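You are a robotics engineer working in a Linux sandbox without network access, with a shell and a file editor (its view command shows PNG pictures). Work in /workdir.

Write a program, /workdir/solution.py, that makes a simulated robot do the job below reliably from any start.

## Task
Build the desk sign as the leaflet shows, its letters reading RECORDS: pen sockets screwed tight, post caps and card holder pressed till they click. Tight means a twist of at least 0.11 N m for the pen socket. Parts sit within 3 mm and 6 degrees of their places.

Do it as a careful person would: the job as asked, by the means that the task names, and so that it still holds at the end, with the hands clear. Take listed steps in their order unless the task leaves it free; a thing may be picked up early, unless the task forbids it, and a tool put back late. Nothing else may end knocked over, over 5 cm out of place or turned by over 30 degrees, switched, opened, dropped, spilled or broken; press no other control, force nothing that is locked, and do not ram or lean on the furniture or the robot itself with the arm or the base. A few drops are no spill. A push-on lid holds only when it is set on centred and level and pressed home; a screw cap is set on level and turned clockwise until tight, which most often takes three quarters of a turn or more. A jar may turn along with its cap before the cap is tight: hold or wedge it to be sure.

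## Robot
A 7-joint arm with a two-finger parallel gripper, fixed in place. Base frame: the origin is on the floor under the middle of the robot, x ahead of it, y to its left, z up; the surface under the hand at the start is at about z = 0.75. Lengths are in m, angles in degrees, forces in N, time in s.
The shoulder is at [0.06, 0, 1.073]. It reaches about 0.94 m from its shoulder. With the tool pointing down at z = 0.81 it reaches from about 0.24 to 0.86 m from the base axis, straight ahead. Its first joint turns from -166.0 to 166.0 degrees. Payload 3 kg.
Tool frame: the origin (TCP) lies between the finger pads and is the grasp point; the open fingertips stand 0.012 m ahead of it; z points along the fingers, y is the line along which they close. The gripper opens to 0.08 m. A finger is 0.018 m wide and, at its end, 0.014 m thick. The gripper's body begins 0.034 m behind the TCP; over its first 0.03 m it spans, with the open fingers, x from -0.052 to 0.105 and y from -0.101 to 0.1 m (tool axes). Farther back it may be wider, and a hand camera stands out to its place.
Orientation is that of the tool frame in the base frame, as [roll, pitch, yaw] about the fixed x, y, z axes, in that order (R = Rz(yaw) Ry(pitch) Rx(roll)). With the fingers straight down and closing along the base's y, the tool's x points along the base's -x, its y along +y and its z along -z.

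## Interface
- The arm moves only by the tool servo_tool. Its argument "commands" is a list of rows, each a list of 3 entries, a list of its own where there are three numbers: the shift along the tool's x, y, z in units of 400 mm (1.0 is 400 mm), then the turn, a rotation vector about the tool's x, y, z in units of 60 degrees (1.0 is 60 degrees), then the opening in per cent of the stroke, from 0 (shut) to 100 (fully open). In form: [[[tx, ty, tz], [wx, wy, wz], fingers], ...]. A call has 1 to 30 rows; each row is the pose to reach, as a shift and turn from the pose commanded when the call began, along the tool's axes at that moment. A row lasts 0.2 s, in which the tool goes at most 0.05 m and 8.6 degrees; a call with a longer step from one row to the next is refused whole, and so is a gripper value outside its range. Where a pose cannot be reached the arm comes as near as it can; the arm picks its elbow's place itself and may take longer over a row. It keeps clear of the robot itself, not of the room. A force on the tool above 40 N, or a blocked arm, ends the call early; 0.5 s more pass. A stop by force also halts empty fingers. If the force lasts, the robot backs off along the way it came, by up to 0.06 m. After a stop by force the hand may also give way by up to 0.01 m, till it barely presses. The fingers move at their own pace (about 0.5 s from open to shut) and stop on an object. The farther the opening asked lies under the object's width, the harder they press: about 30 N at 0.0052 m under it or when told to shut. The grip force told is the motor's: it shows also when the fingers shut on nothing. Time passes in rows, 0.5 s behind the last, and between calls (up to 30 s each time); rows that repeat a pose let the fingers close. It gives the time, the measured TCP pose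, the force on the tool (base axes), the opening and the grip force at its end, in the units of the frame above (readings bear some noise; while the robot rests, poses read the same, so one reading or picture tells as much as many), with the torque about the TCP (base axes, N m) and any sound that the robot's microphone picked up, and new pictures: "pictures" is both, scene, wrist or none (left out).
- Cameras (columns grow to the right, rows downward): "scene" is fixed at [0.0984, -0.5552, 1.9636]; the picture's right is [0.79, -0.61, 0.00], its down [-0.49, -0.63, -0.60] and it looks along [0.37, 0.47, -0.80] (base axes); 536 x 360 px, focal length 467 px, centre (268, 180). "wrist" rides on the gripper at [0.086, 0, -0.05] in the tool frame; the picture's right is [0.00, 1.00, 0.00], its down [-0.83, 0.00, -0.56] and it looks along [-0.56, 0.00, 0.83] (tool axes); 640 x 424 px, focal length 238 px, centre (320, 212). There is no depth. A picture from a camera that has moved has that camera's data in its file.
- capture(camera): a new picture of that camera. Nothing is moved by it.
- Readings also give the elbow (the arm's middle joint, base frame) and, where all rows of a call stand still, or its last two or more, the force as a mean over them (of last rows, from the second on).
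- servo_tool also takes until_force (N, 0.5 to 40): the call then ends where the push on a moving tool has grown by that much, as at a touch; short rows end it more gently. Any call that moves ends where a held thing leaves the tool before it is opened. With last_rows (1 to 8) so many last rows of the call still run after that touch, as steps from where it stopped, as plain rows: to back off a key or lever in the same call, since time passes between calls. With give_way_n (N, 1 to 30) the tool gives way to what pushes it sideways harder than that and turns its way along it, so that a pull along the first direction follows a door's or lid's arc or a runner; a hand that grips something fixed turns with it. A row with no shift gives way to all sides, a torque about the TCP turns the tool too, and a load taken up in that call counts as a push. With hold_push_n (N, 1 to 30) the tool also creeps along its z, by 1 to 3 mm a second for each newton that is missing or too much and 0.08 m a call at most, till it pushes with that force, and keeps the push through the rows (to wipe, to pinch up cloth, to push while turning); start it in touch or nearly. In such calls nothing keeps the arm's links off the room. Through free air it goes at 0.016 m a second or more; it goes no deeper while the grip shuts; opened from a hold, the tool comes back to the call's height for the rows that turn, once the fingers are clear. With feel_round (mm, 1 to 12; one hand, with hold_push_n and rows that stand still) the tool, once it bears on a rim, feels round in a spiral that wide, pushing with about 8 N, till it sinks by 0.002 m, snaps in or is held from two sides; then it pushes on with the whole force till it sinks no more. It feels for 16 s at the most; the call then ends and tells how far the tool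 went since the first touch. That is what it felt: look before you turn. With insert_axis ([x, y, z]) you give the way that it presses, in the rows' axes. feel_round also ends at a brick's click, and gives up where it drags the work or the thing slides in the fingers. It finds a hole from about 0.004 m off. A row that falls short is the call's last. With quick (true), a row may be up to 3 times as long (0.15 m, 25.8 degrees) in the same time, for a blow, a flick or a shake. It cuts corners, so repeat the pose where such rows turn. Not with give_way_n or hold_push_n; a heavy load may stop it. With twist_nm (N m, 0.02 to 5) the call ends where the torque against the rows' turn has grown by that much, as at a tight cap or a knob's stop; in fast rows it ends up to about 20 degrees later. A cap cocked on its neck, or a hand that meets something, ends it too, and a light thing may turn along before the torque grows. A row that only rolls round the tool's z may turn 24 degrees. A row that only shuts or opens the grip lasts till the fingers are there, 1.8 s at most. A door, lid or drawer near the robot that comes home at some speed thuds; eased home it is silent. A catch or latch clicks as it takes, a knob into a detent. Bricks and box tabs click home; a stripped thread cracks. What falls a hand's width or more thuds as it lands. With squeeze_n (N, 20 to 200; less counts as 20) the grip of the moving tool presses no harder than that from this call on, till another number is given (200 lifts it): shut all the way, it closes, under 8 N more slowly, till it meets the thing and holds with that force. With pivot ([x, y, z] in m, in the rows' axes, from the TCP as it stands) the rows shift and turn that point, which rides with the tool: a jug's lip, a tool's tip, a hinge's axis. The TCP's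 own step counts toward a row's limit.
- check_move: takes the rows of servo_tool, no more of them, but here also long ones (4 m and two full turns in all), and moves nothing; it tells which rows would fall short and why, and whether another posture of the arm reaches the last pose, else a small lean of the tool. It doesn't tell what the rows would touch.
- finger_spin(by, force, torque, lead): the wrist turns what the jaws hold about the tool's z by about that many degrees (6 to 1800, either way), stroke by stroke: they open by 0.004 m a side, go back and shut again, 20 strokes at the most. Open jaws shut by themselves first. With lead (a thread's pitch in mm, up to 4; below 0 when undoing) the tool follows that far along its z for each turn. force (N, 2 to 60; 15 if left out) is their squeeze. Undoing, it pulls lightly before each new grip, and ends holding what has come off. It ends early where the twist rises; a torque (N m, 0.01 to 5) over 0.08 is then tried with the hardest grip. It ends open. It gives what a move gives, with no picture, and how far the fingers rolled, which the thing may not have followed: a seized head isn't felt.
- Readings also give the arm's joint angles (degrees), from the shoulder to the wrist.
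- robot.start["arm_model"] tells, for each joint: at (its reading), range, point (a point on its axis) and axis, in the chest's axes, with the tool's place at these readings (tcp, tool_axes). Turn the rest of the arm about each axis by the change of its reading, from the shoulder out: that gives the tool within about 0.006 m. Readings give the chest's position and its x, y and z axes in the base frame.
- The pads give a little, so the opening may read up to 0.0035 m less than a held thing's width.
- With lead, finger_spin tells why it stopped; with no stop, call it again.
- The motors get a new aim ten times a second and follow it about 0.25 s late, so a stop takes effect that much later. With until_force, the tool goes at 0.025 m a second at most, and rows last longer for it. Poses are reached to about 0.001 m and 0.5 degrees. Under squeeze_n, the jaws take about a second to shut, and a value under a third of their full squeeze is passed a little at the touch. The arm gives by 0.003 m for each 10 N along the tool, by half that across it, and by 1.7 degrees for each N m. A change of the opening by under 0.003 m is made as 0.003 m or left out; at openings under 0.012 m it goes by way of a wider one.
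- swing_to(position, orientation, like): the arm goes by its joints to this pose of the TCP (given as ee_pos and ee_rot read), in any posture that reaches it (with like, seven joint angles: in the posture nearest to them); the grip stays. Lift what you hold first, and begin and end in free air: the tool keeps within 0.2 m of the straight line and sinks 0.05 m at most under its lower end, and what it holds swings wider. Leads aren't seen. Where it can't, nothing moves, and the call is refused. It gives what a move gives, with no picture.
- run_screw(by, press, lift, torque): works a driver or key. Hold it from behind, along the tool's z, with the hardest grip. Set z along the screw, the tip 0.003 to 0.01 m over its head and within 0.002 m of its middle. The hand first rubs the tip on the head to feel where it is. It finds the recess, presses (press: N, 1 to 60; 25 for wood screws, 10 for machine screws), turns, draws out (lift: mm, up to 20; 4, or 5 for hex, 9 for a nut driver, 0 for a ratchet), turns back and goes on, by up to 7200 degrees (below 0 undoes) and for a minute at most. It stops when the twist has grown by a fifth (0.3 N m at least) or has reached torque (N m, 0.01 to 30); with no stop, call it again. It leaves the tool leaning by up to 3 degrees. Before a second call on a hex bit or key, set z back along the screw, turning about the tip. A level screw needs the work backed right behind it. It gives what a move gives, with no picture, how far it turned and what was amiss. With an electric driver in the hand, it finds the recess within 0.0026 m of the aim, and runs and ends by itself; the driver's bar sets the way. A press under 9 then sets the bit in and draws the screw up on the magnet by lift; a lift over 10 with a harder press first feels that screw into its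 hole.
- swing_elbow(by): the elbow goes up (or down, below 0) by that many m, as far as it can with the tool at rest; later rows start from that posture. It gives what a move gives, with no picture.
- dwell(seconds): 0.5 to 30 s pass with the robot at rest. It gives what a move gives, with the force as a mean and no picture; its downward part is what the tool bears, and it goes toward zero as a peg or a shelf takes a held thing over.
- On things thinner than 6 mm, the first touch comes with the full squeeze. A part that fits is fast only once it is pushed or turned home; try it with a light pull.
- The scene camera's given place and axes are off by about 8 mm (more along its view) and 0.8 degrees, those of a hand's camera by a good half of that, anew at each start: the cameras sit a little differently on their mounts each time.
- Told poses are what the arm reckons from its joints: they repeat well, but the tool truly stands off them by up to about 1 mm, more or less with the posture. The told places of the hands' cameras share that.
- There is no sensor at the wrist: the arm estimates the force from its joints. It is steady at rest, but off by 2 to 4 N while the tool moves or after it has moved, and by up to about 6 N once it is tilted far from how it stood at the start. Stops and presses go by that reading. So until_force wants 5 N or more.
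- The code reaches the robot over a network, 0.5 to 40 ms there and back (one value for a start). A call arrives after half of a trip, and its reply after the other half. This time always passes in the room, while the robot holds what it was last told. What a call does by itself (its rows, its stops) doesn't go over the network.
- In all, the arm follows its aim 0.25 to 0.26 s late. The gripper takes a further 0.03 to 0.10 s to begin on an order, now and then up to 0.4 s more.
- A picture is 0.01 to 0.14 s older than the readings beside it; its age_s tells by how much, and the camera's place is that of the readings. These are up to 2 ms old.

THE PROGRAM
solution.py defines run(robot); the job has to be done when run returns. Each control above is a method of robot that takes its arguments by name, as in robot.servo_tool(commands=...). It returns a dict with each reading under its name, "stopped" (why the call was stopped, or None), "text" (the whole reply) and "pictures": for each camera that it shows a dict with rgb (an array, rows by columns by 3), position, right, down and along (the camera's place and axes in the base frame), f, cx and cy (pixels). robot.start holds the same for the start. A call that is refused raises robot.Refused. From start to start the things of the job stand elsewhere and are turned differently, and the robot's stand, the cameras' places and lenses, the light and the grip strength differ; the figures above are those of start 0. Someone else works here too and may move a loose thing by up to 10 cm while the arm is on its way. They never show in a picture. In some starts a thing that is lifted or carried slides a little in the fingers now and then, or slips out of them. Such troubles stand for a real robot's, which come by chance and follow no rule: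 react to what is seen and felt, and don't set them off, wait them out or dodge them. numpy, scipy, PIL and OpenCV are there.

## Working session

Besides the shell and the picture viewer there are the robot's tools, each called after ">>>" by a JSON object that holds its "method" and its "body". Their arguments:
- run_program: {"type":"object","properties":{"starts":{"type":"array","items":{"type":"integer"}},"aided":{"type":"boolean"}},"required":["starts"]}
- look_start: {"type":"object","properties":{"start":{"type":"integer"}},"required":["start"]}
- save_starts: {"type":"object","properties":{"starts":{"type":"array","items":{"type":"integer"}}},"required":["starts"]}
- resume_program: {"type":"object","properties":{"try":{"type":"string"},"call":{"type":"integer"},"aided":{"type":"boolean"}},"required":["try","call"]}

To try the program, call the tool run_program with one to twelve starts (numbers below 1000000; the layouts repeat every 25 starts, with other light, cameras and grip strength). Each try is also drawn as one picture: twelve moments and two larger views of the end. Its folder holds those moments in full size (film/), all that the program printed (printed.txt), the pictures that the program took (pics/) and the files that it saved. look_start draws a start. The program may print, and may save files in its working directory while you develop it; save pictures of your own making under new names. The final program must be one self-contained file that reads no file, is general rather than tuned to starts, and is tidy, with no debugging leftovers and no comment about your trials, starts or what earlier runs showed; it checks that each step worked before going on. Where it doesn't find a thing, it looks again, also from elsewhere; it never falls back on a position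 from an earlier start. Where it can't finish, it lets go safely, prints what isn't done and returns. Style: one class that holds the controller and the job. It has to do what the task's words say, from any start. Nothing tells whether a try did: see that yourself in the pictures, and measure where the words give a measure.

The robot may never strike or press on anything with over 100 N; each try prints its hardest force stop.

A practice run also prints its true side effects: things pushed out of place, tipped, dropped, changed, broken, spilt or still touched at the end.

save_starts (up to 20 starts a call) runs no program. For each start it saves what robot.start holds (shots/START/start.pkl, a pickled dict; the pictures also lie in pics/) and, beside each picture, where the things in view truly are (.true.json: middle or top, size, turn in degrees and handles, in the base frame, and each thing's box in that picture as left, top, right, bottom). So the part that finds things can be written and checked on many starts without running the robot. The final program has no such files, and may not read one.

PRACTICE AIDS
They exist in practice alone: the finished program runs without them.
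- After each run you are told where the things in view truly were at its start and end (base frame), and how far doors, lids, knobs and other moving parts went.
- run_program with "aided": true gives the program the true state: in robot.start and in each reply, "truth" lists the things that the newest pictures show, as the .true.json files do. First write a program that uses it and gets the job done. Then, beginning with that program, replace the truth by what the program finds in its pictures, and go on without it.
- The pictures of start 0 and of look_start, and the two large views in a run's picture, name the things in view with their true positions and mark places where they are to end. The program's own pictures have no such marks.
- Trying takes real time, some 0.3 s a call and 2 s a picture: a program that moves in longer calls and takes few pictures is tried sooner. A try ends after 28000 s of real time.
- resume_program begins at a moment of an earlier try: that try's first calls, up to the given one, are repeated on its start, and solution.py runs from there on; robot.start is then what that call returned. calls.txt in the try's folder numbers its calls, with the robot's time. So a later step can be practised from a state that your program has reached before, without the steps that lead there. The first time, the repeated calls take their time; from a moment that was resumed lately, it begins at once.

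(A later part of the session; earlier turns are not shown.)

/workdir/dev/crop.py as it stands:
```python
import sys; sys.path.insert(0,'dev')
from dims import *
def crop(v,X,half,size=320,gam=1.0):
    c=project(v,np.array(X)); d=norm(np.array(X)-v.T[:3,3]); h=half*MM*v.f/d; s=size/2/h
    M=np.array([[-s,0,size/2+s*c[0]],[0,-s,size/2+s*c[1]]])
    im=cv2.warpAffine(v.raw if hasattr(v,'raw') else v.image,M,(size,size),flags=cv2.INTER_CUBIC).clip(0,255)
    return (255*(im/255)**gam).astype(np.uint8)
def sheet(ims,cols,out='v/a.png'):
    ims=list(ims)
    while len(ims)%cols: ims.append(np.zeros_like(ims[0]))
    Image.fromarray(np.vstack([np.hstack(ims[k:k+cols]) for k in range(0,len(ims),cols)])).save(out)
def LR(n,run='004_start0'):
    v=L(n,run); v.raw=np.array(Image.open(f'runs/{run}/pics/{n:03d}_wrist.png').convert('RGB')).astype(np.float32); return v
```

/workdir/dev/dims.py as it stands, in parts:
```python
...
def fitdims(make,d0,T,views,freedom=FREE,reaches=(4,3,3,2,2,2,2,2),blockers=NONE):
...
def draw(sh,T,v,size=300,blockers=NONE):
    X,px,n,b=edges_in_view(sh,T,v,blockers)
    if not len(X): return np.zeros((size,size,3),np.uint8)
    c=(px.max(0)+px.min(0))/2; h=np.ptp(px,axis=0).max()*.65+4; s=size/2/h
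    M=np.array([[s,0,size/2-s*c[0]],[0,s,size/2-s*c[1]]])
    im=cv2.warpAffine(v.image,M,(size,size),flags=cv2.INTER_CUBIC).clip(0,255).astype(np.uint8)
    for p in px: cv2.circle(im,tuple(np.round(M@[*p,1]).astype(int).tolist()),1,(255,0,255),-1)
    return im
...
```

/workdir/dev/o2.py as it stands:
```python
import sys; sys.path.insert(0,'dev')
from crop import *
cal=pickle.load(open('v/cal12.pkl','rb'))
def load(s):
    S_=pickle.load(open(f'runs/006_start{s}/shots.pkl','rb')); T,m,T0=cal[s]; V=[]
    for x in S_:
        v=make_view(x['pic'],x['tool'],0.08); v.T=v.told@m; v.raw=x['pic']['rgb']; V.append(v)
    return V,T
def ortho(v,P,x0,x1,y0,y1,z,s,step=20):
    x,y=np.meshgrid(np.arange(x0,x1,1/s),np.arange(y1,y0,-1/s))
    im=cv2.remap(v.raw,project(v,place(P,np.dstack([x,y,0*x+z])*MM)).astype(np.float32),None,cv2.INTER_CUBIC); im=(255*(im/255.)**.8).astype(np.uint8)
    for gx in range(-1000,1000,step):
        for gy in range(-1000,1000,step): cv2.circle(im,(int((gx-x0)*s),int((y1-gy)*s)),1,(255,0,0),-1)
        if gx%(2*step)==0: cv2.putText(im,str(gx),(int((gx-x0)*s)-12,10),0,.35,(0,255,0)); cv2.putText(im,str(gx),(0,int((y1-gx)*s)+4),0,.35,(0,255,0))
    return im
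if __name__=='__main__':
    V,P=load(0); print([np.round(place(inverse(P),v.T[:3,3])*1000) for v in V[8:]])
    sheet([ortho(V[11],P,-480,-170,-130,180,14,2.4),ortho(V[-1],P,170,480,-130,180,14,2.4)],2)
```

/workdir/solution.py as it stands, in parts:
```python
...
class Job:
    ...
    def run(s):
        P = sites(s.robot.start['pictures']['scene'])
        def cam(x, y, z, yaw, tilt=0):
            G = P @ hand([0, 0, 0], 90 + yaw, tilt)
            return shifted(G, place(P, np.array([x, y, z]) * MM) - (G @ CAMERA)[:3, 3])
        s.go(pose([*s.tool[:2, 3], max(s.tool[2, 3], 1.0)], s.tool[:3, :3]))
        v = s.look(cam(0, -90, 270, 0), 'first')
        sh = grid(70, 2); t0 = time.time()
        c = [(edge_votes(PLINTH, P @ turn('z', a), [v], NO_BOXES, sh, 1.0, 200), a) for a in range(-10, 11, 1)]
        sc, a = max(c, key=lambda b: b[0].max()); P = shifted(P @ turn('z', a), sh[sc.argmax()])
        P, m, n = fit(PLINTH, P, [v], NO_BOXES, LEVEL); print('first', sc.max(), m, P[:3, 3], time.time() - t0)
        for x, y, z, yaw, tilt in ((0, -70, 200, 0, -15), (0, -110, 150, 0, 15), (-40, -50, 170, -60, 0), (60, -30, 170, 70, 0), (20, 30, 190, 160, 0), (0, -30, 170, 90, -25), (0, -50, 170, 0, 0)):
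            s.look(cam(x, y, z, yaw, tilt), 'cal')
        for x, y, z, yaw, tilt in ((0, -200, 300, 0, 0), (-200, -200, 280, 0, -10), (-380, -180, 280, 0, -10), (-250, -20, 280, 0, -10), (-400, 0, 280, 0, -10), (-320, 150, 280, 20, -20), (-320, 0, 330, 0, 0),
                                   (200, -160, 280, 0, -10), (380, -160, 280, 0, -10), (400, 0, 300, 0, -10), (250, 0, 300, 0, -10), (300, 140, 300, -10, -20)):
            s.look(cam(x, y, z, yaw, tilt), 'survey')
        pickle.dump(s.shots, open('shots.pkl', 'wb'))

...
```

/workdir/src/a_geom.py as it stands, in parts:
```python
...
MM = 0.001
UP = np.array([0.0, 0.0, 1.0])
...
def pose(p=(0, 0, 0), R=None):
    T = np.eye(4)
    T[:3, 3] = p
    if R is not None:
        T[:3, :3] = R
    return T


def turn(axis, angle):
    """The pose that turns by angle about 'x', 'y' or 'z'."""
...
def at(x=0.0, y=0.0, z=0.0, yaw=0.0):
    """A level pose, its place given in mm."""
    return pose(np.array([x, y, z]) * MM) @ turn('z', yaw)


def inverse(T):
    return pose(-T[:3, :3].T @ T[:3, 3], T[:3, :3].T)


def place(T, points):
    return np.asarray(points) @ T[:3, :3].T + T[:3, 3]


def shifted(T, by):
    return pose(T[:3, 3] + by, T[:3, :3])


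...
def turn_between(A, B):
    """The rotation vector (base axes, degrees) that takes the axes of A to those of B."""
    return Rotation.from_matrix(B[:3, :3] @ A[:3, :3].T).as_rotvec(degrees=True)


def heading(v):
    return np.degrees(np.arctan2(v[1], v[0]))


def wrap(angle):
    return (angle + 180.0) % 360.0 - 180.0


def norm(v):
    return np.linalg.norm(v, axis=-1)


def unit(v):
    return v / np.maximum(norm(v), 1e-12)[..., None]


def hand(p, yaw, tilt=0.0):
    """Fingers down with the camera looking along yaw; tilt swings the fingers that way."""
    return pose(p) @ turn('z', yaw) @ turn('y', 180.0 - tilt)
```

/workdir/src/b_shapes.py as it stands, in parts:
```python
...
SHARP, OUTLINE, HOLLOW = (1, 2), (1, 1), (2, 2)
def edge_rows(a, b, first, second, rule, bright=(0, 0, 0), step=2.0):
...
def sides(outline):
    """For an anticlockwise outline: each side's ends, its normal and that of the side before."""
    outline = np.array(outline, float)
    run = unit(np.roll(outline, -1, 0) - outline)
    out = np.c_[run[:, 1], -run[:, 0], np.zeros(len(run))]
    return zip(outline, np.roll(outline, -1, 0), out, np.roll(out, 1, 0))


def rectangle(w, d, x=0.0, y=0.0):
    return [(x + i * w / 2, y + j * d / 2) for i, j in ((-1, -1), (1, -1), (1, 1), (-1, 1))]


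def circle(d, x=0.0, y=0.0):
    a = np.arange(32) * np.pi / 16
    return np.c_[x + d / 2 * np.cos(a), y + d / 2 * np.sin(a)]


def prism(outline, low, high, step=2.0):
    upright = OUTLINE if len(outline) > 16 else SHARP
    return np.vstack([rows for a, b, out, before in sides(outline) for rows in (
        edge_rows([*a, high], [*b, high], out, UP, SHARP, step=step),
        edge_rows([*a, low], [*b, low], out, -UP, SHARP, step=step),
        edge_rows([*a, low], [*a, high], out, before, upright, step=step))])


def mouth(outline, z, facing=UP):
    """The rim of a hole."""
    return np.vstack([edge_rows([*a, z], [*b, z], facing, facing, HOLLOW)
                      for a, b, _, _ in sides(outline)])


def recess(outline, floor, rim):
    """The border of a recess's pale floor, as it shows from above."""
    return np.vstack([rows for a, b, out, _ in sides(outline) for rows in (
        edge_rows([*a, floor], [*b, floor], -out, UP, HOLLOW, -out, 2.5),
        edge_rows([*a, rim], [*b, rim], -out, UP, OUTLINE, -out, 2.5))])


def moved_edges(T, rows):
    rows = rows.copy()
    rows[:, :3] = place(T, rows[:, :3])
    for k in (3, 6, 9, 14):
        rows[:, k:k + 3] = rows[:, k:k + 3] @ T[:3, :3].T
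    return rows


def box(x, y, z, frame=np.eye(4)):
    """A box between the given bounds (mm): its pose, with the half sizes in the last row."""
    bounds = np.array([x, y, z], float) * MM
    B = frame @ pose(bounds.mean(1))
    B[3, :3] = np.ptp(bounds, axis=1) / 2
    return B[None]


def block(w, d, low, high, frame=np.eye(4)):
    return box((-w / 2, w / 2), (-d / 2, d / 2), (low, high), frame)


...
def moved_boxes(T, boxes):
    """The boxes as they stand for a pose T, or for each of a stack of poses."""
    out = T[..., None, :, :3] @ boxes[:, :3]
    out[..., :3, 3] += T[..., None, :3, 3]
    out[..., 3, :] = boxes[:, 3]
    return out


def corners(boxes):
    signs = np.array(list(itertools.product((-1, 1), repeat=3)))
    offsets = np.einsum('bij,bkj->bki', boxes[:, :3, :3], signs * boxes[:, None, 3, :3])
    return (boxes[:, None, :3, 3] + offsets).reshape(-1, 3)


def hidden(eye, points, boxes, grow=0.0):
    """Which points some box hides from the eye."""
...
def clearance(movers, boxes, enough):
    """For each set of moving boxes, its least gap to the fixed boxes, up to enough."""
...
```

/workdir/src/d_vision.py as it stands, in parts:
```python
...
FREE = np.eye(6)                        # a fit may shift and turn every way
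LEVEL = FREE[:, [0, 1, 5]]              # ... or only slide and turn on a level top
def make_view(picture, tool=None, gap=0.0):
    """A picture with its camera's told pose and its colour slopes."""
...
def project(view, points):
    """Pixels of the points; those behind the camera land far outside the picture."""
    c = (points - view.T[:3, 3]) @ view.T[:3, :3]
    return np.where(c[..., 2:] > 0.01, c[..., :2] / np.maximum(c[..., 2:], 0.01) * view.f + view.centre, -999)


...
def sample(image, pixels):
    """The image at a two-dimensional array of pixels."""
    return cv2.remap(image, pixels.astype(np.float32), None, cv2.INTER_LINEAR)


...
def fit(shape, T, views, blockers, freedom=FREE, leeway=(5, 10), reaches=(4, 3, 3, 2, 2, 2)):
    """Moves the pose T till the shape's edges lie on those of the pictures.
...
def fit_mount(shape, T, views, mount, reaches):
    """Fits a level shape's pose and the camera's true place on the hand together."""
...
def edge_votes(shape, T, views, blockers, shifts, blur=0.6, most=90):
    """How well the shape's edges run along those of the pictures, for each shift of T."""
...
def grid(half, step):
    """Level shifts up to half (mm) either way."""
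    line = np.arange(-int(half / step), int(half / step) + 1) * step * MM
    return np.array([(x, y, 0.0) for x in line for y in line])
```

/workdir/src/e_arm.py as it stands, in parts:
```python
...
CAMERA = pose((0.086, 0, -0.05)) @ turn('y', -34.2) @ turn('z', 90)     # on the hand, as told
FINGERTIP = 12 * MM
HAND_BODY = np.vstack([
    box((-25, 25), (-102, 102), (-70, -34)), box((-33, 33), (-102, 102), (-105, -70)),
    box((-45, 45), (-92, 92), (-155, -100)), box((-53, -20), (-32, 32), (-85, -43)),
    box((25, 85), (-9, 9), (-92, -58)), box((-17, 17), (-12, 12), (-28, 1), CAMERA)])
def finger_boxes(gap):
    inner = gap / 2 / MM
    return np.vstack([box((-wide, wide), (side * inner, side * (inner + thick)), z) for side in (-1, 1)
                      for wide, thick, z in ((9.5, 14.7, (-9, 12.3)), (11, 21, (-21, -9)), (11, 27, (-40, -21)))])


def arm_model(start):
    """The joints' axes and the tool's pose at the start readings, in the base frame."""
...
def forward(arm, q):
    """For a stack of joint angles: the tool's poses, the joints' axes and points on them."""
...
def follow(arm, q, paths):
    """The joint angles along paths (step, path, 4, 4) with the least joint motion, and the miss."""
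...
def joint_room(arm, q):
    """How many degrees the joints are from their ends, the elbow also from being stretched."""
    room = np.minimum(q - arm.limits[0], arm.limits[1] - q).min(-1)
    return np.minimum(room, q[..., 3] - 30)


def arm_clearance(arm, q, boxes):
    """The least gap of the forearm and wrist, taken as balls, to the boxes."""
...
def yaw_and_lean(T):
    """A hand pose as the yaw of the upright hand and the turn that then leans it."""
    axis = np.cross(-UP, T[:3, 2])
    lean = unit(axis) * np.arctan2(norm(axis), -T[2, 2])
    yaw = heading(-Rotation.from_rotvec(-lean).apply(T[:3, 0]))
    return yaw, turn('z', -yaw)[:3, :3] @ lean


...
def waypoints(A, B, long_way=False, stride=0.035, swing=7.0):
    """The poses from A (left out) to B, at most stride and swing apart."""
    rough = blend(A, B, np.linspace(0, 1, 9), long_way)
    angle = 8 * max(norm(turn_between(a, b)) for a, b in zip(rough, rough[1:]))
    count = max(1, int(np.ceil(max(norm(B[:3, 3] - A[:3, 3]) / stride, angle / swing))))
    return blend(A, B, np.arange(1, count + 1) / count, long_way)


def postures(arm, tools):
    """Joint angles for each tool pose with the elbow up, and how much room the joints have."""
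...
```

View /workdir/v/a.png

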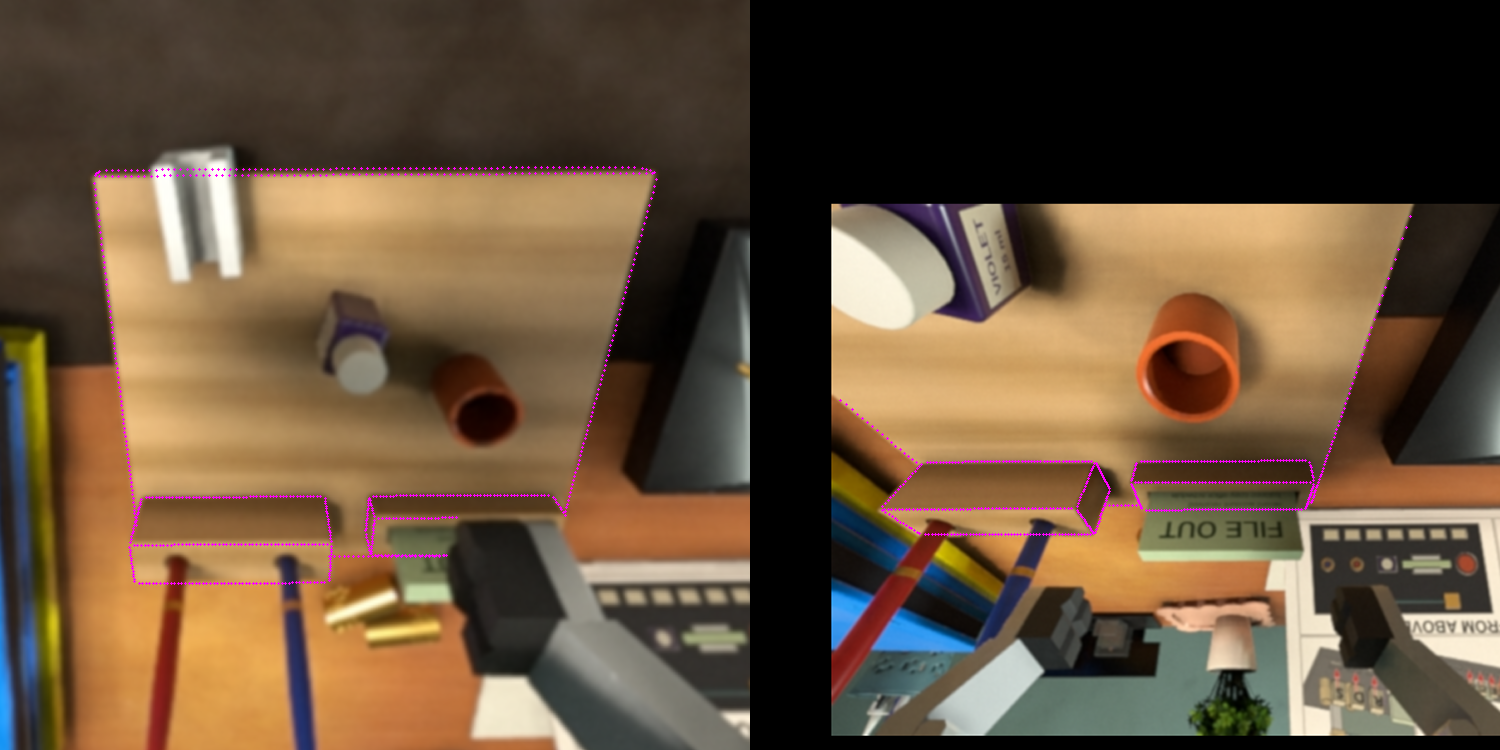

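```bash
cd /workdir; cat > src/c_parts.py <<'E'

# ---------------------------------------------------------------- the things
# Sizes are in mm. A thing's frame has its origin under its middle, z up and y to its back.

DESK = 0.75
NO_BOXES = np.zeros((0, 4, 4))
SAME = np.eye(4)[None]


def make_shape(edges, boxes, hides_itself=False, **more):
    boxes = np.vstack(boxes)
    ends = corners(boxes)
    return Record(edges=np.vstack(edges), boxes=boxes, hides_itself=hides_itself,
                  centre=(ends.min(0) + ends.max(0)) / 2, size=np.ptp(ends, axis=0), **more)


PLINTH_TOP, TRAY_TOP = 22, 14
SLOTS = [(40 * k, -60) for k in range(-3, 4)]
STUDS = [(76, -6), (130, -6)]
POST_HOLES = [(-89.5, 58), (89.5, 58)]
POT_SEAT, HOLDER_SEAT, INKPOT_SEAT = (-126, -6), (-51, -6), (20, -6)

PLINTH = make_shape(
    [recess(rectangle(27, 17, *slot), 13.6, 21.6) for slot in SLOTS]
    + [recess(rectangle(19.4, 19.4, *hole), 7.6, 21.6) for hole in POST_HOLES]
    + [recess(circle(37, *POT_SEAT), 15.7, 21.6), recess(rectangle(51, 31.2, *HOLDER_SEAT), 15.5, 21.6),
       recess(rectangle(32, 25.1, *INKPOT_SEAT), 15.6, 21.6)],
    [block(320, 160, 0, PLINTH_TOP)] + [block(6, 6, 0, 33, at(*stud)) for stud in STUDS])

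LETTER_TRAY = make_shape([prism(rectangle(260, 240), 0, TRAY_TOP, 4)], [block(260, 240, 0, TRAY_TOP)])
FITTINGS_TRAY = make_shape(
    [LETTER_TRAY.edges, prism(rectangle(109, 29, -65, 85), TRAY_TOP, 32, 4),
     prism(rectangle(109, 29, 70, 85), TRAY_TOP, 50, 4)],
    [LETTER_TRAY.boxes, block(110, 30, 0, 32, at(-65, 85)), block(110, 30, 0, 50, at(70, 85))], True)

# Round the work, seen from the plinth: the desk, the leaflet and the room left to other things.
SURROUNDINGS = np.vstack([
    box((-1500, 1500), (-500, 900), (-100, 0)),
    box((-205, 205), (0, 335), (-190, 3), at(0, 150) @ turn('x', 54)),
    box((490, 900), (-40, 420), (0, 105)), box((-900, -530), (130, 420), (0, 95)),
    box((-900, 900), (360, 900), (0, 330))])
E
cat > dev/o3.py <<'E'
import sys; sys.path.insert(0,'dev')
from o2 import *
exec(open('src/c_parts.py').read())
def wire(im,v,boxes,col=(255,0,255)):
    for B in boxes:
        c=corners(B[None])
        for i in range(8):
            for j in range(i):
                if bin(i^j).count('1')==1:
                    X=np.linspace(c[i],c[j],200); X=X[X[:,2]>.749]
                    for p in project(v,X): 
                        if abs(p).max()<900: cv2.circle(im,(int(p[0]),int(p[1])),0,col,-1)
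    return im
if __name__=='__main__':
    ims=[]
    for s,ks in ((6,(7,13,16)),(5,(7,11,14)),(9,(7,13,17))):
        V,P=load(s)
        for k in ks: ims.append(cv2.resize(wire(V[k].raw.copy(),V[k],moved_boxes(P,SURROUNDINGS[1:]))[::-1,::-1],None,fx=.85,fy=.85,interpolation=cv2.INTER_AREA))
    sheet(ims,3)
E
python3 dev/o3.py
```

```text
(no output)
```

View /workdir/v/a.png

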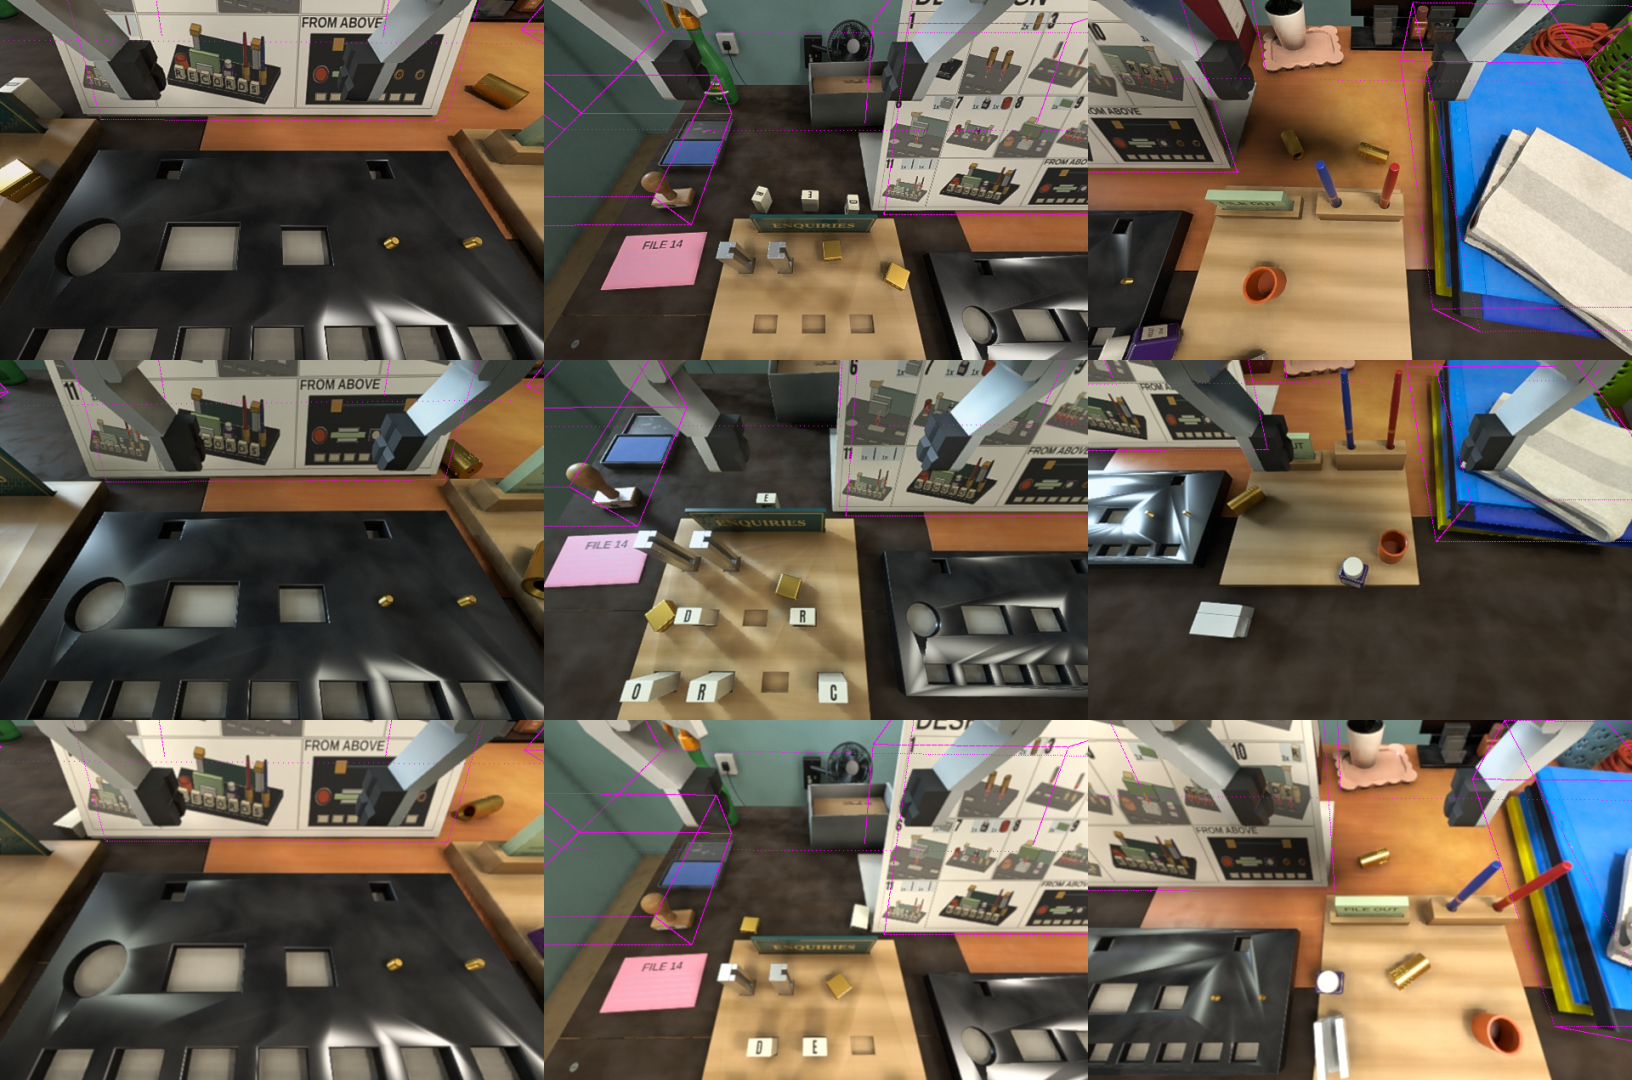

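```bash
cd /workdir; cat > dev/d7.py <<'E'
import sys; sys.path.insert(0,'dev')
from o3 import *
def leaf(d):
    return S([mouth(rectangle(d[0],d[1],0,d[1]/2),0)],NONE,(0,100,0))
ims=[]
for s in range(12):
    V,P=load(s); T=P@at(0,152,4)@turn('x',54); sh=leaf([392,320])
    best=max(((sc.max(),a,g[sc.argmax()]) for a in range(-6,7,2) for g in [grid(20,2)] for sc in [edge_votes(sh,P@at(0,152,4,a)@turn('x',54),V,NONE,g,1.,300)]),key=lambda b:b[0])
    T=shifted(P@at(0,152,4,best[1])@turn('x',54),best[2])
    import io,contextlib
    with contextlib.redirect_stdout(io.StringIO()): d,T=fitdims(leaf,[392,320],T,V,FREE,(8,6,5,4,3,3,2,2,2))
    R=inverse(P)@T; print(s,np.round(d),np.round(R[:3,3]*1000),np.round(Rotation.from_matrix(R[:3,:3]).as_euler('xyz',degrees=True),1))
    if s in (5,9): ims+=[draw(leaf(d),T,V[k],500) for k in (0,8,-1)]
sheet(ims,3)
E
python3 dev/d7.py
```

```text
0 [390. 320.] [ -4. 152.   5.] [55.4 -0.4  0.2]
1 [390. 320.] [-21. 153.   5.] [54.1 -0.3 -0.3]
2 [388. 320.] [-27. 143.   5.] [58.7 -0.1 -0.4]
3 [390. 320.] [-21. 153.   5.] [53.9 -0.3 -0.2]
4 [395. 320.] [-24. 153.   4.] [56.6 -0.5 -0.3]
5 [393. 320.] [-23. 154.   4.] [55.7 -0.4 -0.4]
6 [391. 320.] [-19. 153.   5.] [55.5  0.1  0.2]
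7 [395. 320.] [-24. 154.   4.] [57.8 -0.6 -0.4]
8 [392. 320.] [-22. 155.   4.] [53.9 -0.3 -0.6]
9 [390. 320.] [-21. 150.   6.] [53.2  0.   0.3]
10 [395. 320.] [-24. 155.   3.] [58.7 -0.7 -0.5]
11 [391. 320.] [-22. 153.   5.] [53.7 -0.5 -0.4]
```

View /workdir/v/a.png

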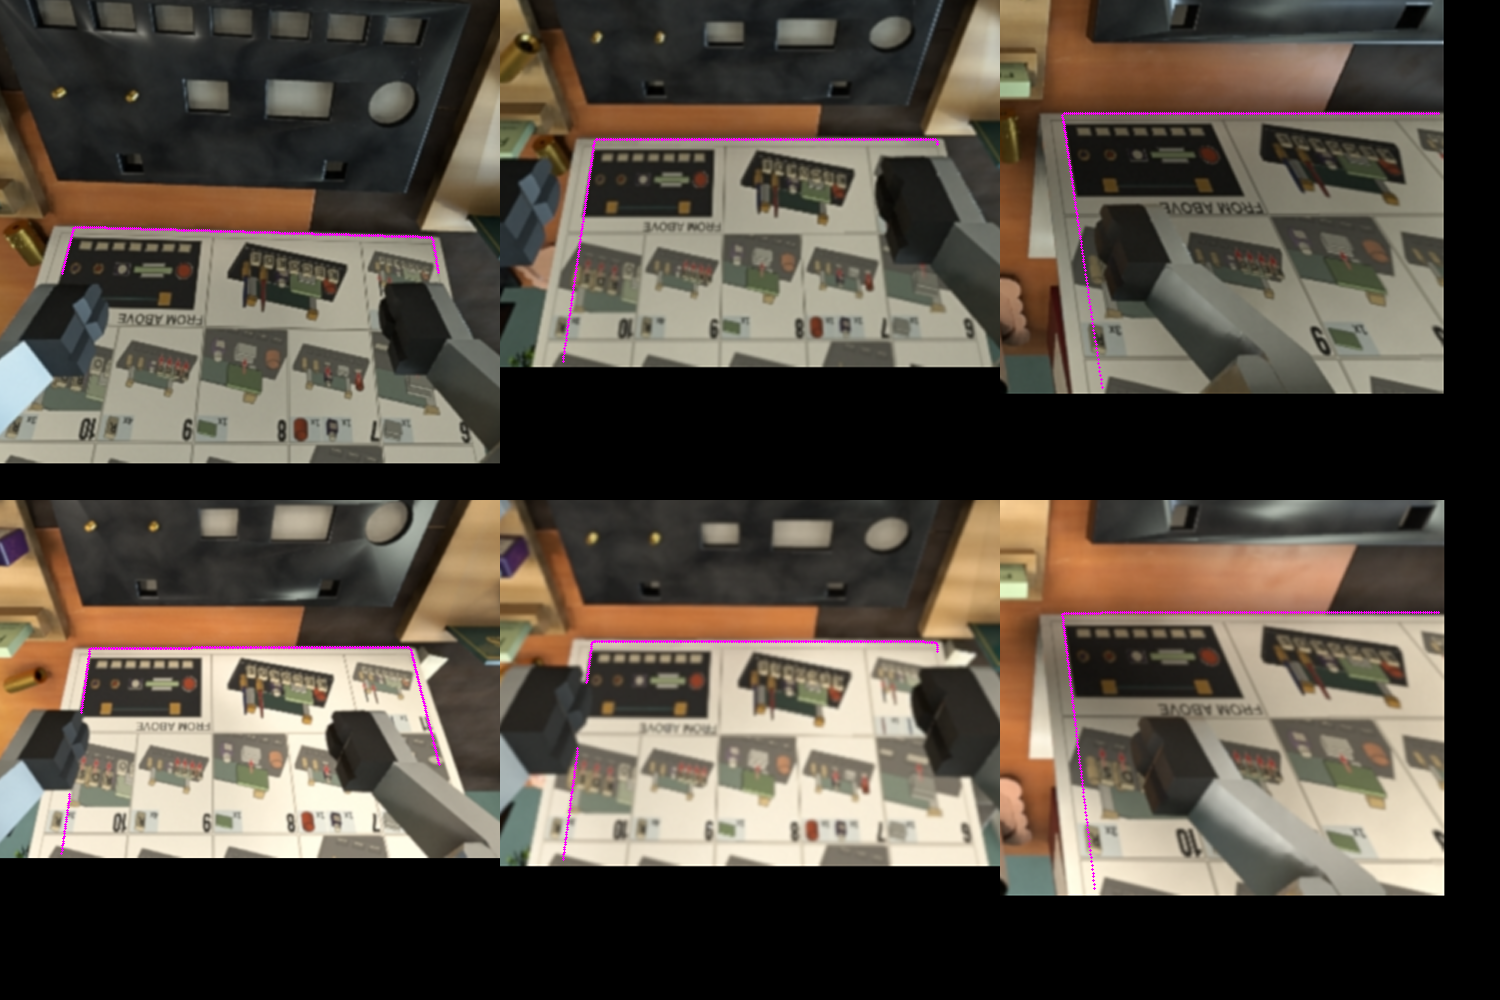

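```bash
cd /workdir; cat > dev/d7.py <<'E'
import sys; sys.path.insert(0,'dev')
from o3 import *
import io,contextlib
def leaf(d):
    return S([edge_rows([*a,0],[*b,0],UP,UP,HOLLOW,-out) for a,b,out,_ in sides(rectangle(d[0],d[1],0,d[1]/2))],NONE,(0,100,0))
ims=[]
for s in range(12):
    V,P=load(s); T=P@at(0,150,2)@turn('x',55)
    with contextlib.redirect_stdout(io.StringIO()): d,T=fitdims(leaf,[430,320],T,V,FREE[:,[0,1,3,4,5]],(14,12,10,8,8,6,5,4,3,3,2,2,2))
    R=inverse(P)@T; print(s,np.round(d),np.round(R[:3,3]*1000),np.round(Rotation.from_matrix(R[:3,:3]).as_euler('xyz',degrees=True),1))
    if s in (0,9): ims+=[draw(leaf(d),T,V[k],500)[:400] for k in (0,12,-1)]
sheet(ims,3)
E
python3 dev/d7.py
```

```text
0 [425. 320.] [  2. 153.   5.] [52.2 -0.3  0.3]
1 [425. 320.] [-13. 154.   4.] [52.8  0.3  0.3]
2 [422. 320.] [-20. 143.   5.] [51.9  0.  -0.3]
3 [425. 320.] [-12. 154.   4.] [52.8  0.3  0.5]
4 [425. 320.] [-12. 152.   5.] [52.3  0.5  0.9]
5 [427. 320.] [-13. 154.   4.] [53.   0.4  0.4]
6 [424. 320.] [-13. 153.   5.] [51.9  0.2  0.3]
7 [426. 320.] [-13. 153.   4.] [52.8  0.3  0.4]
8 [427. 320.] [-15. 155.   4.] [53.   0.2 -0.1]
9 [425. 320.] [-12. 151.   5.] [51.8  0.8  1.2]
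10 [431. 320.] [-11. 156.   2.] [55.1  0.8  1. ]
11 [425. 320.] [-14. 153.   5.] [52.6  0.1  0.2]
```

View /workdir/v/a.png

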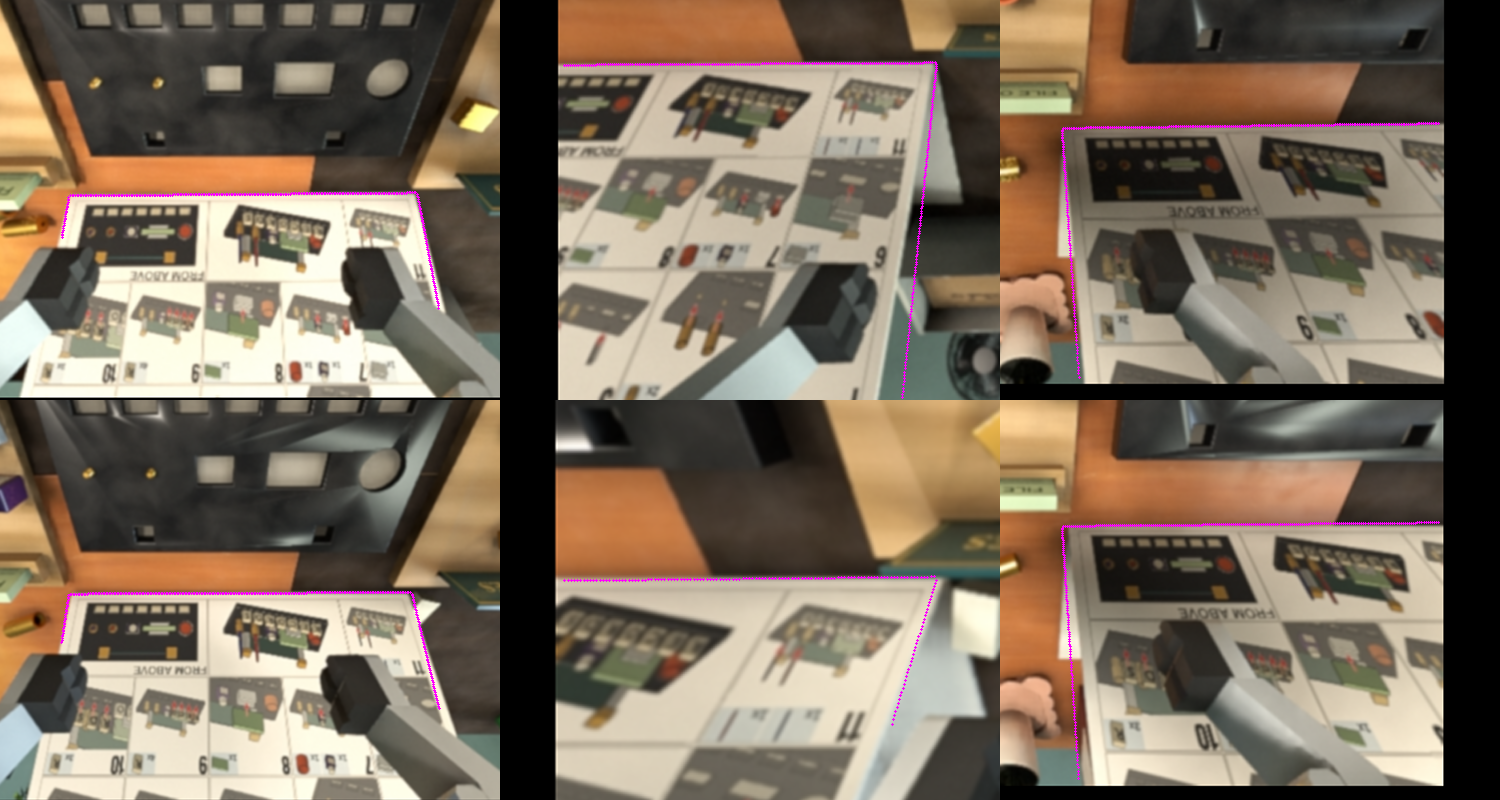

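```bash
cd /workdir; python3 - <<'E'
s=open('src/c_parts.py').read()
i=s.index('# Round the work')
s=s[:i]+'''SLOPE = turn('x', 52.5)
LEAFLET = make_shape(
    [moved_edges(SLOPE, edge_rows([*a, 4], [*b, 4], UP, UP, HOLLOW, -out, 4))
     for a, b, out, _ in sides(rectangle(425, 320, 0, 162))],
    [box((-214, 214), (0, 335), (-200, 5), SLOPE)])

# Seen from the plinth: the desk, and the room that the hand leaves to what else stands on it.
SURROUNDINGS = np.vstack([
    box((-1500, 1500), (-500, 900), (-100, 0)), box((485, 900), (-50, 420), (0, 110)),
    box((-900, -530), (120, 420), (0, 95)), box((-900, 900), (360, 900), (0, 330))])
'''
open('src/c_parts.py','w').write(s)
E
cat > src/h_motion.py <<'E'

# ---------------------------------------------------------------- the controller and the job

class Trouble(Exception):
    """A step did not go as it should."""


class SignBuilder:
    def __init__(self, robot):
        self.robot = robot
        self.arm = arm_model(robot.start)
        self.note(robot.start)
        self.opening = WIDE                 # what the fingers were last told
        self.mount = np.eye(4)              # the camera's true pose, from its told one
        self.plinth = None
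        self.fixtures = []                  # plinth, trays and leaflet
        self.things = []                    # the parts, as far as they are found
        self.held = None
        self.haze = 160                     # things that aren't known may stand this high (mm)

    # ------------------------------------------------------------ moving

    def note(self, reply):
        self.reply, self.gap = reply, reply['finger_gap']
        self.joints = np.array(reply['joint angles'])
        self.tool = pose(reply['ee_pos'], Rotation.from_euler('xyz', reply['ee_rot'], degrees=True).as_matrix())

    def send(self, poses, **options):
        """One call that takes the hand through the poses; gives why it stopped early, if so."""
        steps = inverse(self.tool) @ np.array(poses)
        turns = Rotation.from_matrix(steps[:, :3, :3]).as_rotvec(degrees=True)
        rows = [[(step[:3, 3] / 0.4).tolist(), (angle / 60).tolist(), float(100 * self.opening / WIDE)]
                for step, angle in zip(steps, turns)]
        self.note(self.robot.servo_tool(commands=rows, **options))
        return self.reply['stopped']

    def settle(self, goal, within, tries=2):
        """Takes up what the hand is off its goal."""
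        for _ in range(tries):
            if norm((goal - self.tool)[:3, 3]) > within or norm(turn_between(self.tool, goal)) > within / (2 * MM):
                self.send([*waypoints(self.tool, goal), goal])

    def follow_path(self, path):
        for k in range(0, len(path), 22):
            some = path[k:k + 22]
            if self.send([*some, some[-1]]):
                raise Trouble(f"the arm was {self.reply['stopped']}")
            if norm((some[-1] - self.tool)[:3, 3]) > 15 * MM:
                raise Trouble('the arm fell short')

    def rise(self, by, stride=0.02):
        self.follow_path(waypoints(self.tool, shifted(self.tool, by * UP), stride=stride))

    def world(self, *left_out):
        """The boxes of everything that stands on the desk."""
        things = [t for t in self.fixtures + self.things if not any(t is o for o in (self.held, *left_out))]
        return np.vstack([moved_boxes(self.plinth, SURROUNDINGS)]
                         + [moved_boxes(t.T, t.kind.boxes) for t in things])

    def route(self, goal):
        """The lowest way up, across and down to the goal that is clear and within the joints' range."""
        world, movers = self.world(), [HAND_BODY, finger_boxes(max(self.gap, self.opening))]
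        if self.held:
            movers.append(moved_boxes(self.held.in_hand, self.held.kind.boxes))
        movers = np.vstack(movers)
        if norm((goal - self.tool)[:2, 3]) > 0.12:
            world = np.vstack([world, block(3000, 3000, 0, self.haze, self.plinth)])
        lowest = max(goal[2, 3], self.tool[2, 3])
        for height in lowest + np.array([0, 1, 2, 3, 4, 5, 6, 8, 10, 13, 16, 20]) * 0.015:
            a, b = (shifted(T, (height - T[2, 3]) * UP) for T in (self.tool, goal))
            upright = [hand(T[:3, 3], yaw_and_lean(T)[0]) for T in (a, b)]
            for long_way, stops in itertools.product((False, True), ([a, b], [a, *upright, b])):
                across = np.vstack([waypoints(p, q, long_way and 2 * k + 2 == len(stops), 0.015)
                                    for k, (p, q) in enumerate(zip(stops, stops[1:]))])
                if clearance(moved_boxes(across, movers), world, 8 * MM).min() < 8 * MM:
                    continue
                legs = [waypoints(p, q, long_way and 2 * k == len(stops))
                        for k, (p, q) in enumerate(zip([self.tool, *stops], [*stops, goal]))
                        if not np.allclose(p, q, atol=1e-4)]
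                path = np.vstack(legs or [goal[None]])
                trail, miss = follow(self.arm, [self.joints], path[:, None])
                room = joint_room(self.arm, np.vstack([self.joints, trail[:, 0]]))
                if (miss < 0.003 and room.min() >= min(2, room[0] - 0.5)
                        and arm_clearance(self.arm, trail[:, 0], self.world()).min() > 0):
                    return path
        return None

    def raise_elbow(self):
        """Brings the elbow back up where it has drifted aside."""
        upright = postures(self.arm, [self.tool])[0]
        sunk = forward(self.arm, upright)[2][0, 3, 2] - forward(self.arm, self.joints[None])[2][0, 3, 2]
        if sunk > 0.015:
            self.note(self.robot.swing_elbow(by=float(sunk)))

    def travel(self, goal, within=2 * MM):
        path = self.route(goal)
        if path is None:
            home = self.plinth @ hand((0, -0.2, 0.25), 90)
            detour = self.route(home)
            if detour is not None:
                self.follow_path(detour)
            self.raise_elbow()
            path = self.route(goal)
        if path is None:
            raise Trouble('the arm has no clear way there')
        top = len(path) - 1 - path[::-1, 2, 3].round(4).argmax()
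        far = norm((goal - self.tool)[:2, 3]) > 0.05 or norm(turn_between(self.tool, goal)) > 20
        if far:
            self.follow_path(path[:top + 1])
            self.raise_elbow()
            path = waypoints(self.tool, goal) if top + 1 < len(path) else []
        self.follow_path(path)
        self.settle(goal, within)

    def strain(self, tools, opening, world, wanted=4 * MM, least=0.5 * MM):
        """What each pose of the hand costs: the more the tighter it is, and no end if it can't be had."""
        cost = np.full(len(tools), np.inf)
        fingers = clearance(moved_boxes(tools, finger_boxes(opening)), world, wanted)
        free = np.flatnonzero(fingers > least)
        body = clearance(moved_boxes(tools[free], HAND_BODY), world, wanted + 11 * MM)
        free, body = free[body > max(least, MM)], body[body > max(least, MM)]
        if len(free):
            q, room = postures(self.arm, tools[free])
            above = follow(self.arm, q, [tools[free] + pose(0.05 * k * UP) - np.eye(4) for k in (1, 2)])[0][-1]
            room = np.minimum(room, joint_room(self.arm, above))
            tight = 4 * (1 - fingers[free] / wanted) ** 2 + 4 * (1 - body / (wanted + 11 * MM)) ** 2
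            cost[free] = np.where((room > 4) & (arm_clearance(self.arm, q, world) > 0.01),
                                  tight + 2 * np.maximum(1 - room / 20, 0) ** 2, np.inf)
        return cost

    # ------------------------------------------------------------ looking

    def snap(self):
        view = make_view(self.robot.capture(camera='wrist')['pictures']['wrist'], self.tool, self.gap)
        view.T = view.told @ self.mount
        return view

    def look_at(self, point, eye, yaw=None, tilt=-15):
        """A picture of the point from the eye, or from as near to it as the hand gets."""
        inward = unit((self.arm.points[0] - eye) * [1, 1, 0])
        moves = np.array([back * inward + up * UP for back in (0, 0.03, 0.06, 0.1, 0.15)
                          for up in (0, 0.025, 0.05, 0.08, 0.12)])
        now = yaw_and_lean(self.tool)[0] if yaw is None else yaw
        angles = np.array(list(itertools.product(range(-180, 180, 15), range(-30, 31, 15))))
        tools = np.tile([hand((0, 0, 0), now + a, b) for a, b in angles], (len(moves), 1, 1, 1))
        tools[..., :3, 3] = eye + moves[:, None] - (tools @ CAMERA)[..., :3, 3]
        sight = unit(np.einsum('mi,maij->maj', point - eye - moves, (tools @ CAMERA)[..., :3, :3]))
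        cost = (norm(moves)[:, None] / 0.03 + (norm(sight - unit(np.array([0, -0.15, 1]))) / 0.4) ** 4
                + np.abs(angles[:, 0]) / (120 if yaw is None else 30) + np.abs(angles[:, 1] - tilt) / 30)
        world = self.world()
        cost += 5 * np.array([hidden(eye + move, point[None], world, -2 * MM) for move in moves])
        order = np.argsort(cost.ravel())[:1500]
        tools, cost = tools.reshape(-1, 4, 4)[order], cost.ravel()[order]
        world = np.vstack([world, block(3000, 3000, 0, self.haze - 40, self.plinth)])
        best = (np.inf, None)
        for k in range(0, len(cost), 50):
            if cost[k] < best[0]:
                total = cost[k:k + 50] + self.strain(tools[k:k + 50], WIDE, world, 20 * MM, 10 * MM)
                best = min(best, (total.min(), k + total.argmin()), key=lambda pair: pair[0])
        if best[1] is None:
            raise Trouble('the hand cannot get a look there')
        self.opening = WIDE
        self.travel(tools[best[1]], 6 * MM)
        return self.snap()

    def look_near(self, frame, point, eye, **how):
        """As look_at, with the places in mm in some frame."""
        return self.look_at(place(frame, np.array(point) * MM), place(frame, np.array(eye) * MM), **how)
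E
sed -i 's/^FINGERTIP = 12 \* MM/FINGERTIP, WIDE = 12 * MM, 80 * MM/' src/e_arm.py
cat > dev/survey_job.py <<'E'

import pickle, time
def sites(picture):
    view = make_view(picture)
    line = np.arange(-1.1, 1.105, 0.01)
    X = np.stack(np.meshgrid(0.3 + line, line, [DESK + 0.015], indexing='ij'), -1)[:, :, 0]
    im = sample(view.image, project(view, X))
    warm = im[..., 0] - im[..., 2]
    warm = np.clip((warm / np.percentile(warm[im.any(-1)], 97) - 0.2) / 0.3, 0, 1).astype(np.float32)
    g = np.arange(-50, 51) * 10.; best = []
    for yaw in range(-180, 180, 3):
        c, s = np.cos(np.radians(yaw)), np.sin(np.radians(yaw))
        u = g[:, None] * c + g[None] * s; v = -g[:, None] * s + g[None] * c
        K = np.zeros(u.shape, np.float32)
        for (u0, u1, v0, v1, w) in ((-440, -210, -95, 130, 1), (205, 445, -95, 130, 1), (-155, 155, -80, 75, -1), (-450, 450, -200, -120, -1), (-520, -460, -100, 130, -.3)):
            m = (u > u0) & (u < u1) & (v > v0) & (v < v1); K[m] = w / m.sum()
        S = cv2.filter2D(warm, -1, K, borderType=cv2.BORDER_CONSTANT)
        S[(X[..., 1] * c - X[..., 0] * s) < 0.2] = -9
        i = np.unravel_index(S.argmax(), S.shape); best.append((S[i], yaw, X[i]))
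    _, yaw, p = max(best, key=lambda b: b[0])
    return pose([p[0], p[1], DESK]) @ turn('z', yaw)

class Dev(SignBuilder):
    def snap(s):
        r = s.robot.capture(camera='wrist')
        s.shots.append(dict(pic=r['pictures']['wrist'], tool=s.tool, q=s.joints, truth=r.get('truth'), tag=s.tag))
        v = make_view(r['pictures']['wrist'], s.tool, s.gap); v.T = v.told @ s.mount
        return v
    def run(s):
        s.shots = []; s.tag = 'first'; t0 = time.process_time()
        P = s.plinth = sites(s.robot.start['pictures']['scene'])
        s.fixtures = [Record(kind=LEAFLET, T=P @ at(-10, 120))]
        front = heading(P[:3, 1])
        v = s.look_near(P, (0, 0, 20), (0, -100, 270), yaw=front, tilt=0)
        sh = grid(70, 2)
        c = [(edge_votes(PLINTH, P @ turn('z', a), [v], NO_BOXES, sh, 1.0, 200), a) for a in range(-10, 11, 1)]
        sc, a = max(c, key=lambda b: b[0].max()); P = shifted(P @ turn('z', a), sh[sc.argmax()])
        P, m, n = fit(PLINTH, P, [v], NO_BOXES, LEVEL); s.plinth = P
        s.fixtures = [Record(kind=LEAFLET, T=P @ at(-10, 140))]; s.tag = 'cal'; V = [v]
        for eye, yaw, tilt in (((0, -150, 170), 0, 15), ((-90, -50, 200), -70, 0), ((0, -30, 230), 0, -30), ((90, -50, 200), 70, 0), ((20, 20, 220), 150, -15)):
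            V.append(s.look_near(P, (0, -25, 20), eye, yaw=front + yaw, tilt=tilt))
        P, s.mount = fit_mount(PLINTH, P, V, s.mount, (12, 10, 8, 6, 4, 3, 2, 2, 2)); s.plinth = P; s.tag = 'survey'
        for point, eye in SURVEY:
            try: s.look_near(P, point + (0,), eye + (270,))
            except Trouble as e: print(point, e)
        print(' '.join(str(np.round(place(inverse(P), (x['tool'] @ CAMERA)[:3, 3]) * 100).astype(int)).replace(' ', ',').replace(',,', ',') for x in s.shots[6:]), round(time.process_time() - t0), s.reply['time_s'])
        pickle.dump(s.shots, open('shots.pkl', 'wb'))
SURVEY = [((0, -170), (0, -230)), ((-230, -130), (-200, -230)), ((-380, -90), (-400, -200)), ((-380, 80), (-410, 0)), ((-380, 170), (-390, 180)), ((-280, 170), (-280, 170)), ((-260, 50), (-230, -10)),
          ((260, 50), (230, -10)), ((280, 190), (270, 180)), ((380, 190), (380, 190)), ((380, 60), (410, 0)), ((380, -90), (400, -190)), ((230, -110), (200, -200))]
def run(robot):
    Dev(robot).run()
E
cat src/a_geom.py src/b_shapes.py src/c_parts.py src/d_vision.py src/e_arm.py src/h_motion.py dev/survey_job.py > solution.py; python3 -c "import solution"
cat > dev/fake.py <<'E'
"""A kinematic stand-in for the robot, to catch plain errors."""
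import pickle, numpy as np
def make(M, start):
    class Fake:
        class Refused(Exception): pass
        def __init__(s):
            s.start=pickle.load(open(f'shots/{start}/start.pkl','rb')); s.arm=M.arm_model(s.start); s.q=np.array(s.start['joint angles']); s.gap=.08; s.n=0
            s.T=M.forward(s.arm,s.q[None])[0][0]
        def reply(s):
            s.n+=1
            return {'ee_pos':s.T[:3,3],'ee_rot':M.Rotation.from_matrix(s.T[:3,:3]).as_euler('xyz',degrees=True),'joint angles':s.q,'finger_gap':s.gap,'stopped':None,'time_s':s.n,'text':''}
        def servo_tool(s,commands,**k):
            P=np.array([s.T@M.pose(np.array(c[0])*.4,M.Rotation.from_rotvec(np.array(c[1])*60,degrees=True).as_matrix()) for c in commands]); assert len(P)<=30
            for a,b in zip([s.T,*P],P): assert M.norm((a-b)[:3,3])<.05 and M.norm(M.turn_between(a,b))<8.6,(a,b)
            s.q=M.follow(s.arm,[s.q],P[:,None])[0][-1,0]; s.T=P[-1]; return s.reply()
        def swing_elbow(s,by): s.q=M.postures(s.arm,[s.T])[0][0]; print('elbow',round(by,3)); return s.reply()
        def capture(s,camera): return {'pictures':{'wrist':s.start['pictures']['wrist']}}
    return Fake()
E
cd /tmp && rm -rf fk && mkdir fk && cd fk && ln -s /workdir/shots shots && python3 - <<'E'
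import sys; sys.path[:0]=['/workdir','/workdir/dev']
import solution as M, fake
M.fit_mount=lambda sh,T,V,m,r:(T,m)
M.fit=lambda sh,T,*a:(T,1,1)
M.edge_votes=lambda sh,T,V,b,g,*a:-M.norm(g)-abs(M.wrap(M.heading(T[:3,0])+45)%45-0)
for s in (2,5,23): M.run(fake.make(M,s))
E
```

```text
[,0,-23,27] [-20,-23,27] [-40,-20,27] [-41,,0,27] [-39,18,27] [-28,17,27] [-23,-1,27] [23,-1,27] [27,18,27] [38,19,27] [41,0,27] [,40,-19,27] [,20,-20,27] 1 26
elbow 0.046
elbow 0.03
[,0,-23,27] [-20,-23,27] [-40,-20,27] [-41,,0,27] [-39,18,27] [-28,17,27] [-23,-1,27] [23,-1,27] [27,18,27] [38,19,27] [41,0,27] [,40,-19,27] [,20,-20,27] 2 32
[,0,-23,27] [-20,-23,27] [-40,-20,27] [-41,,0,27] [-39,18,27] [-28,17,27] [-23,-1,27] [23,-1,27] [27,18,27] [38,19,27] [41,0,27] [,40,-19,27] [,20,-20,27] 1 25
```

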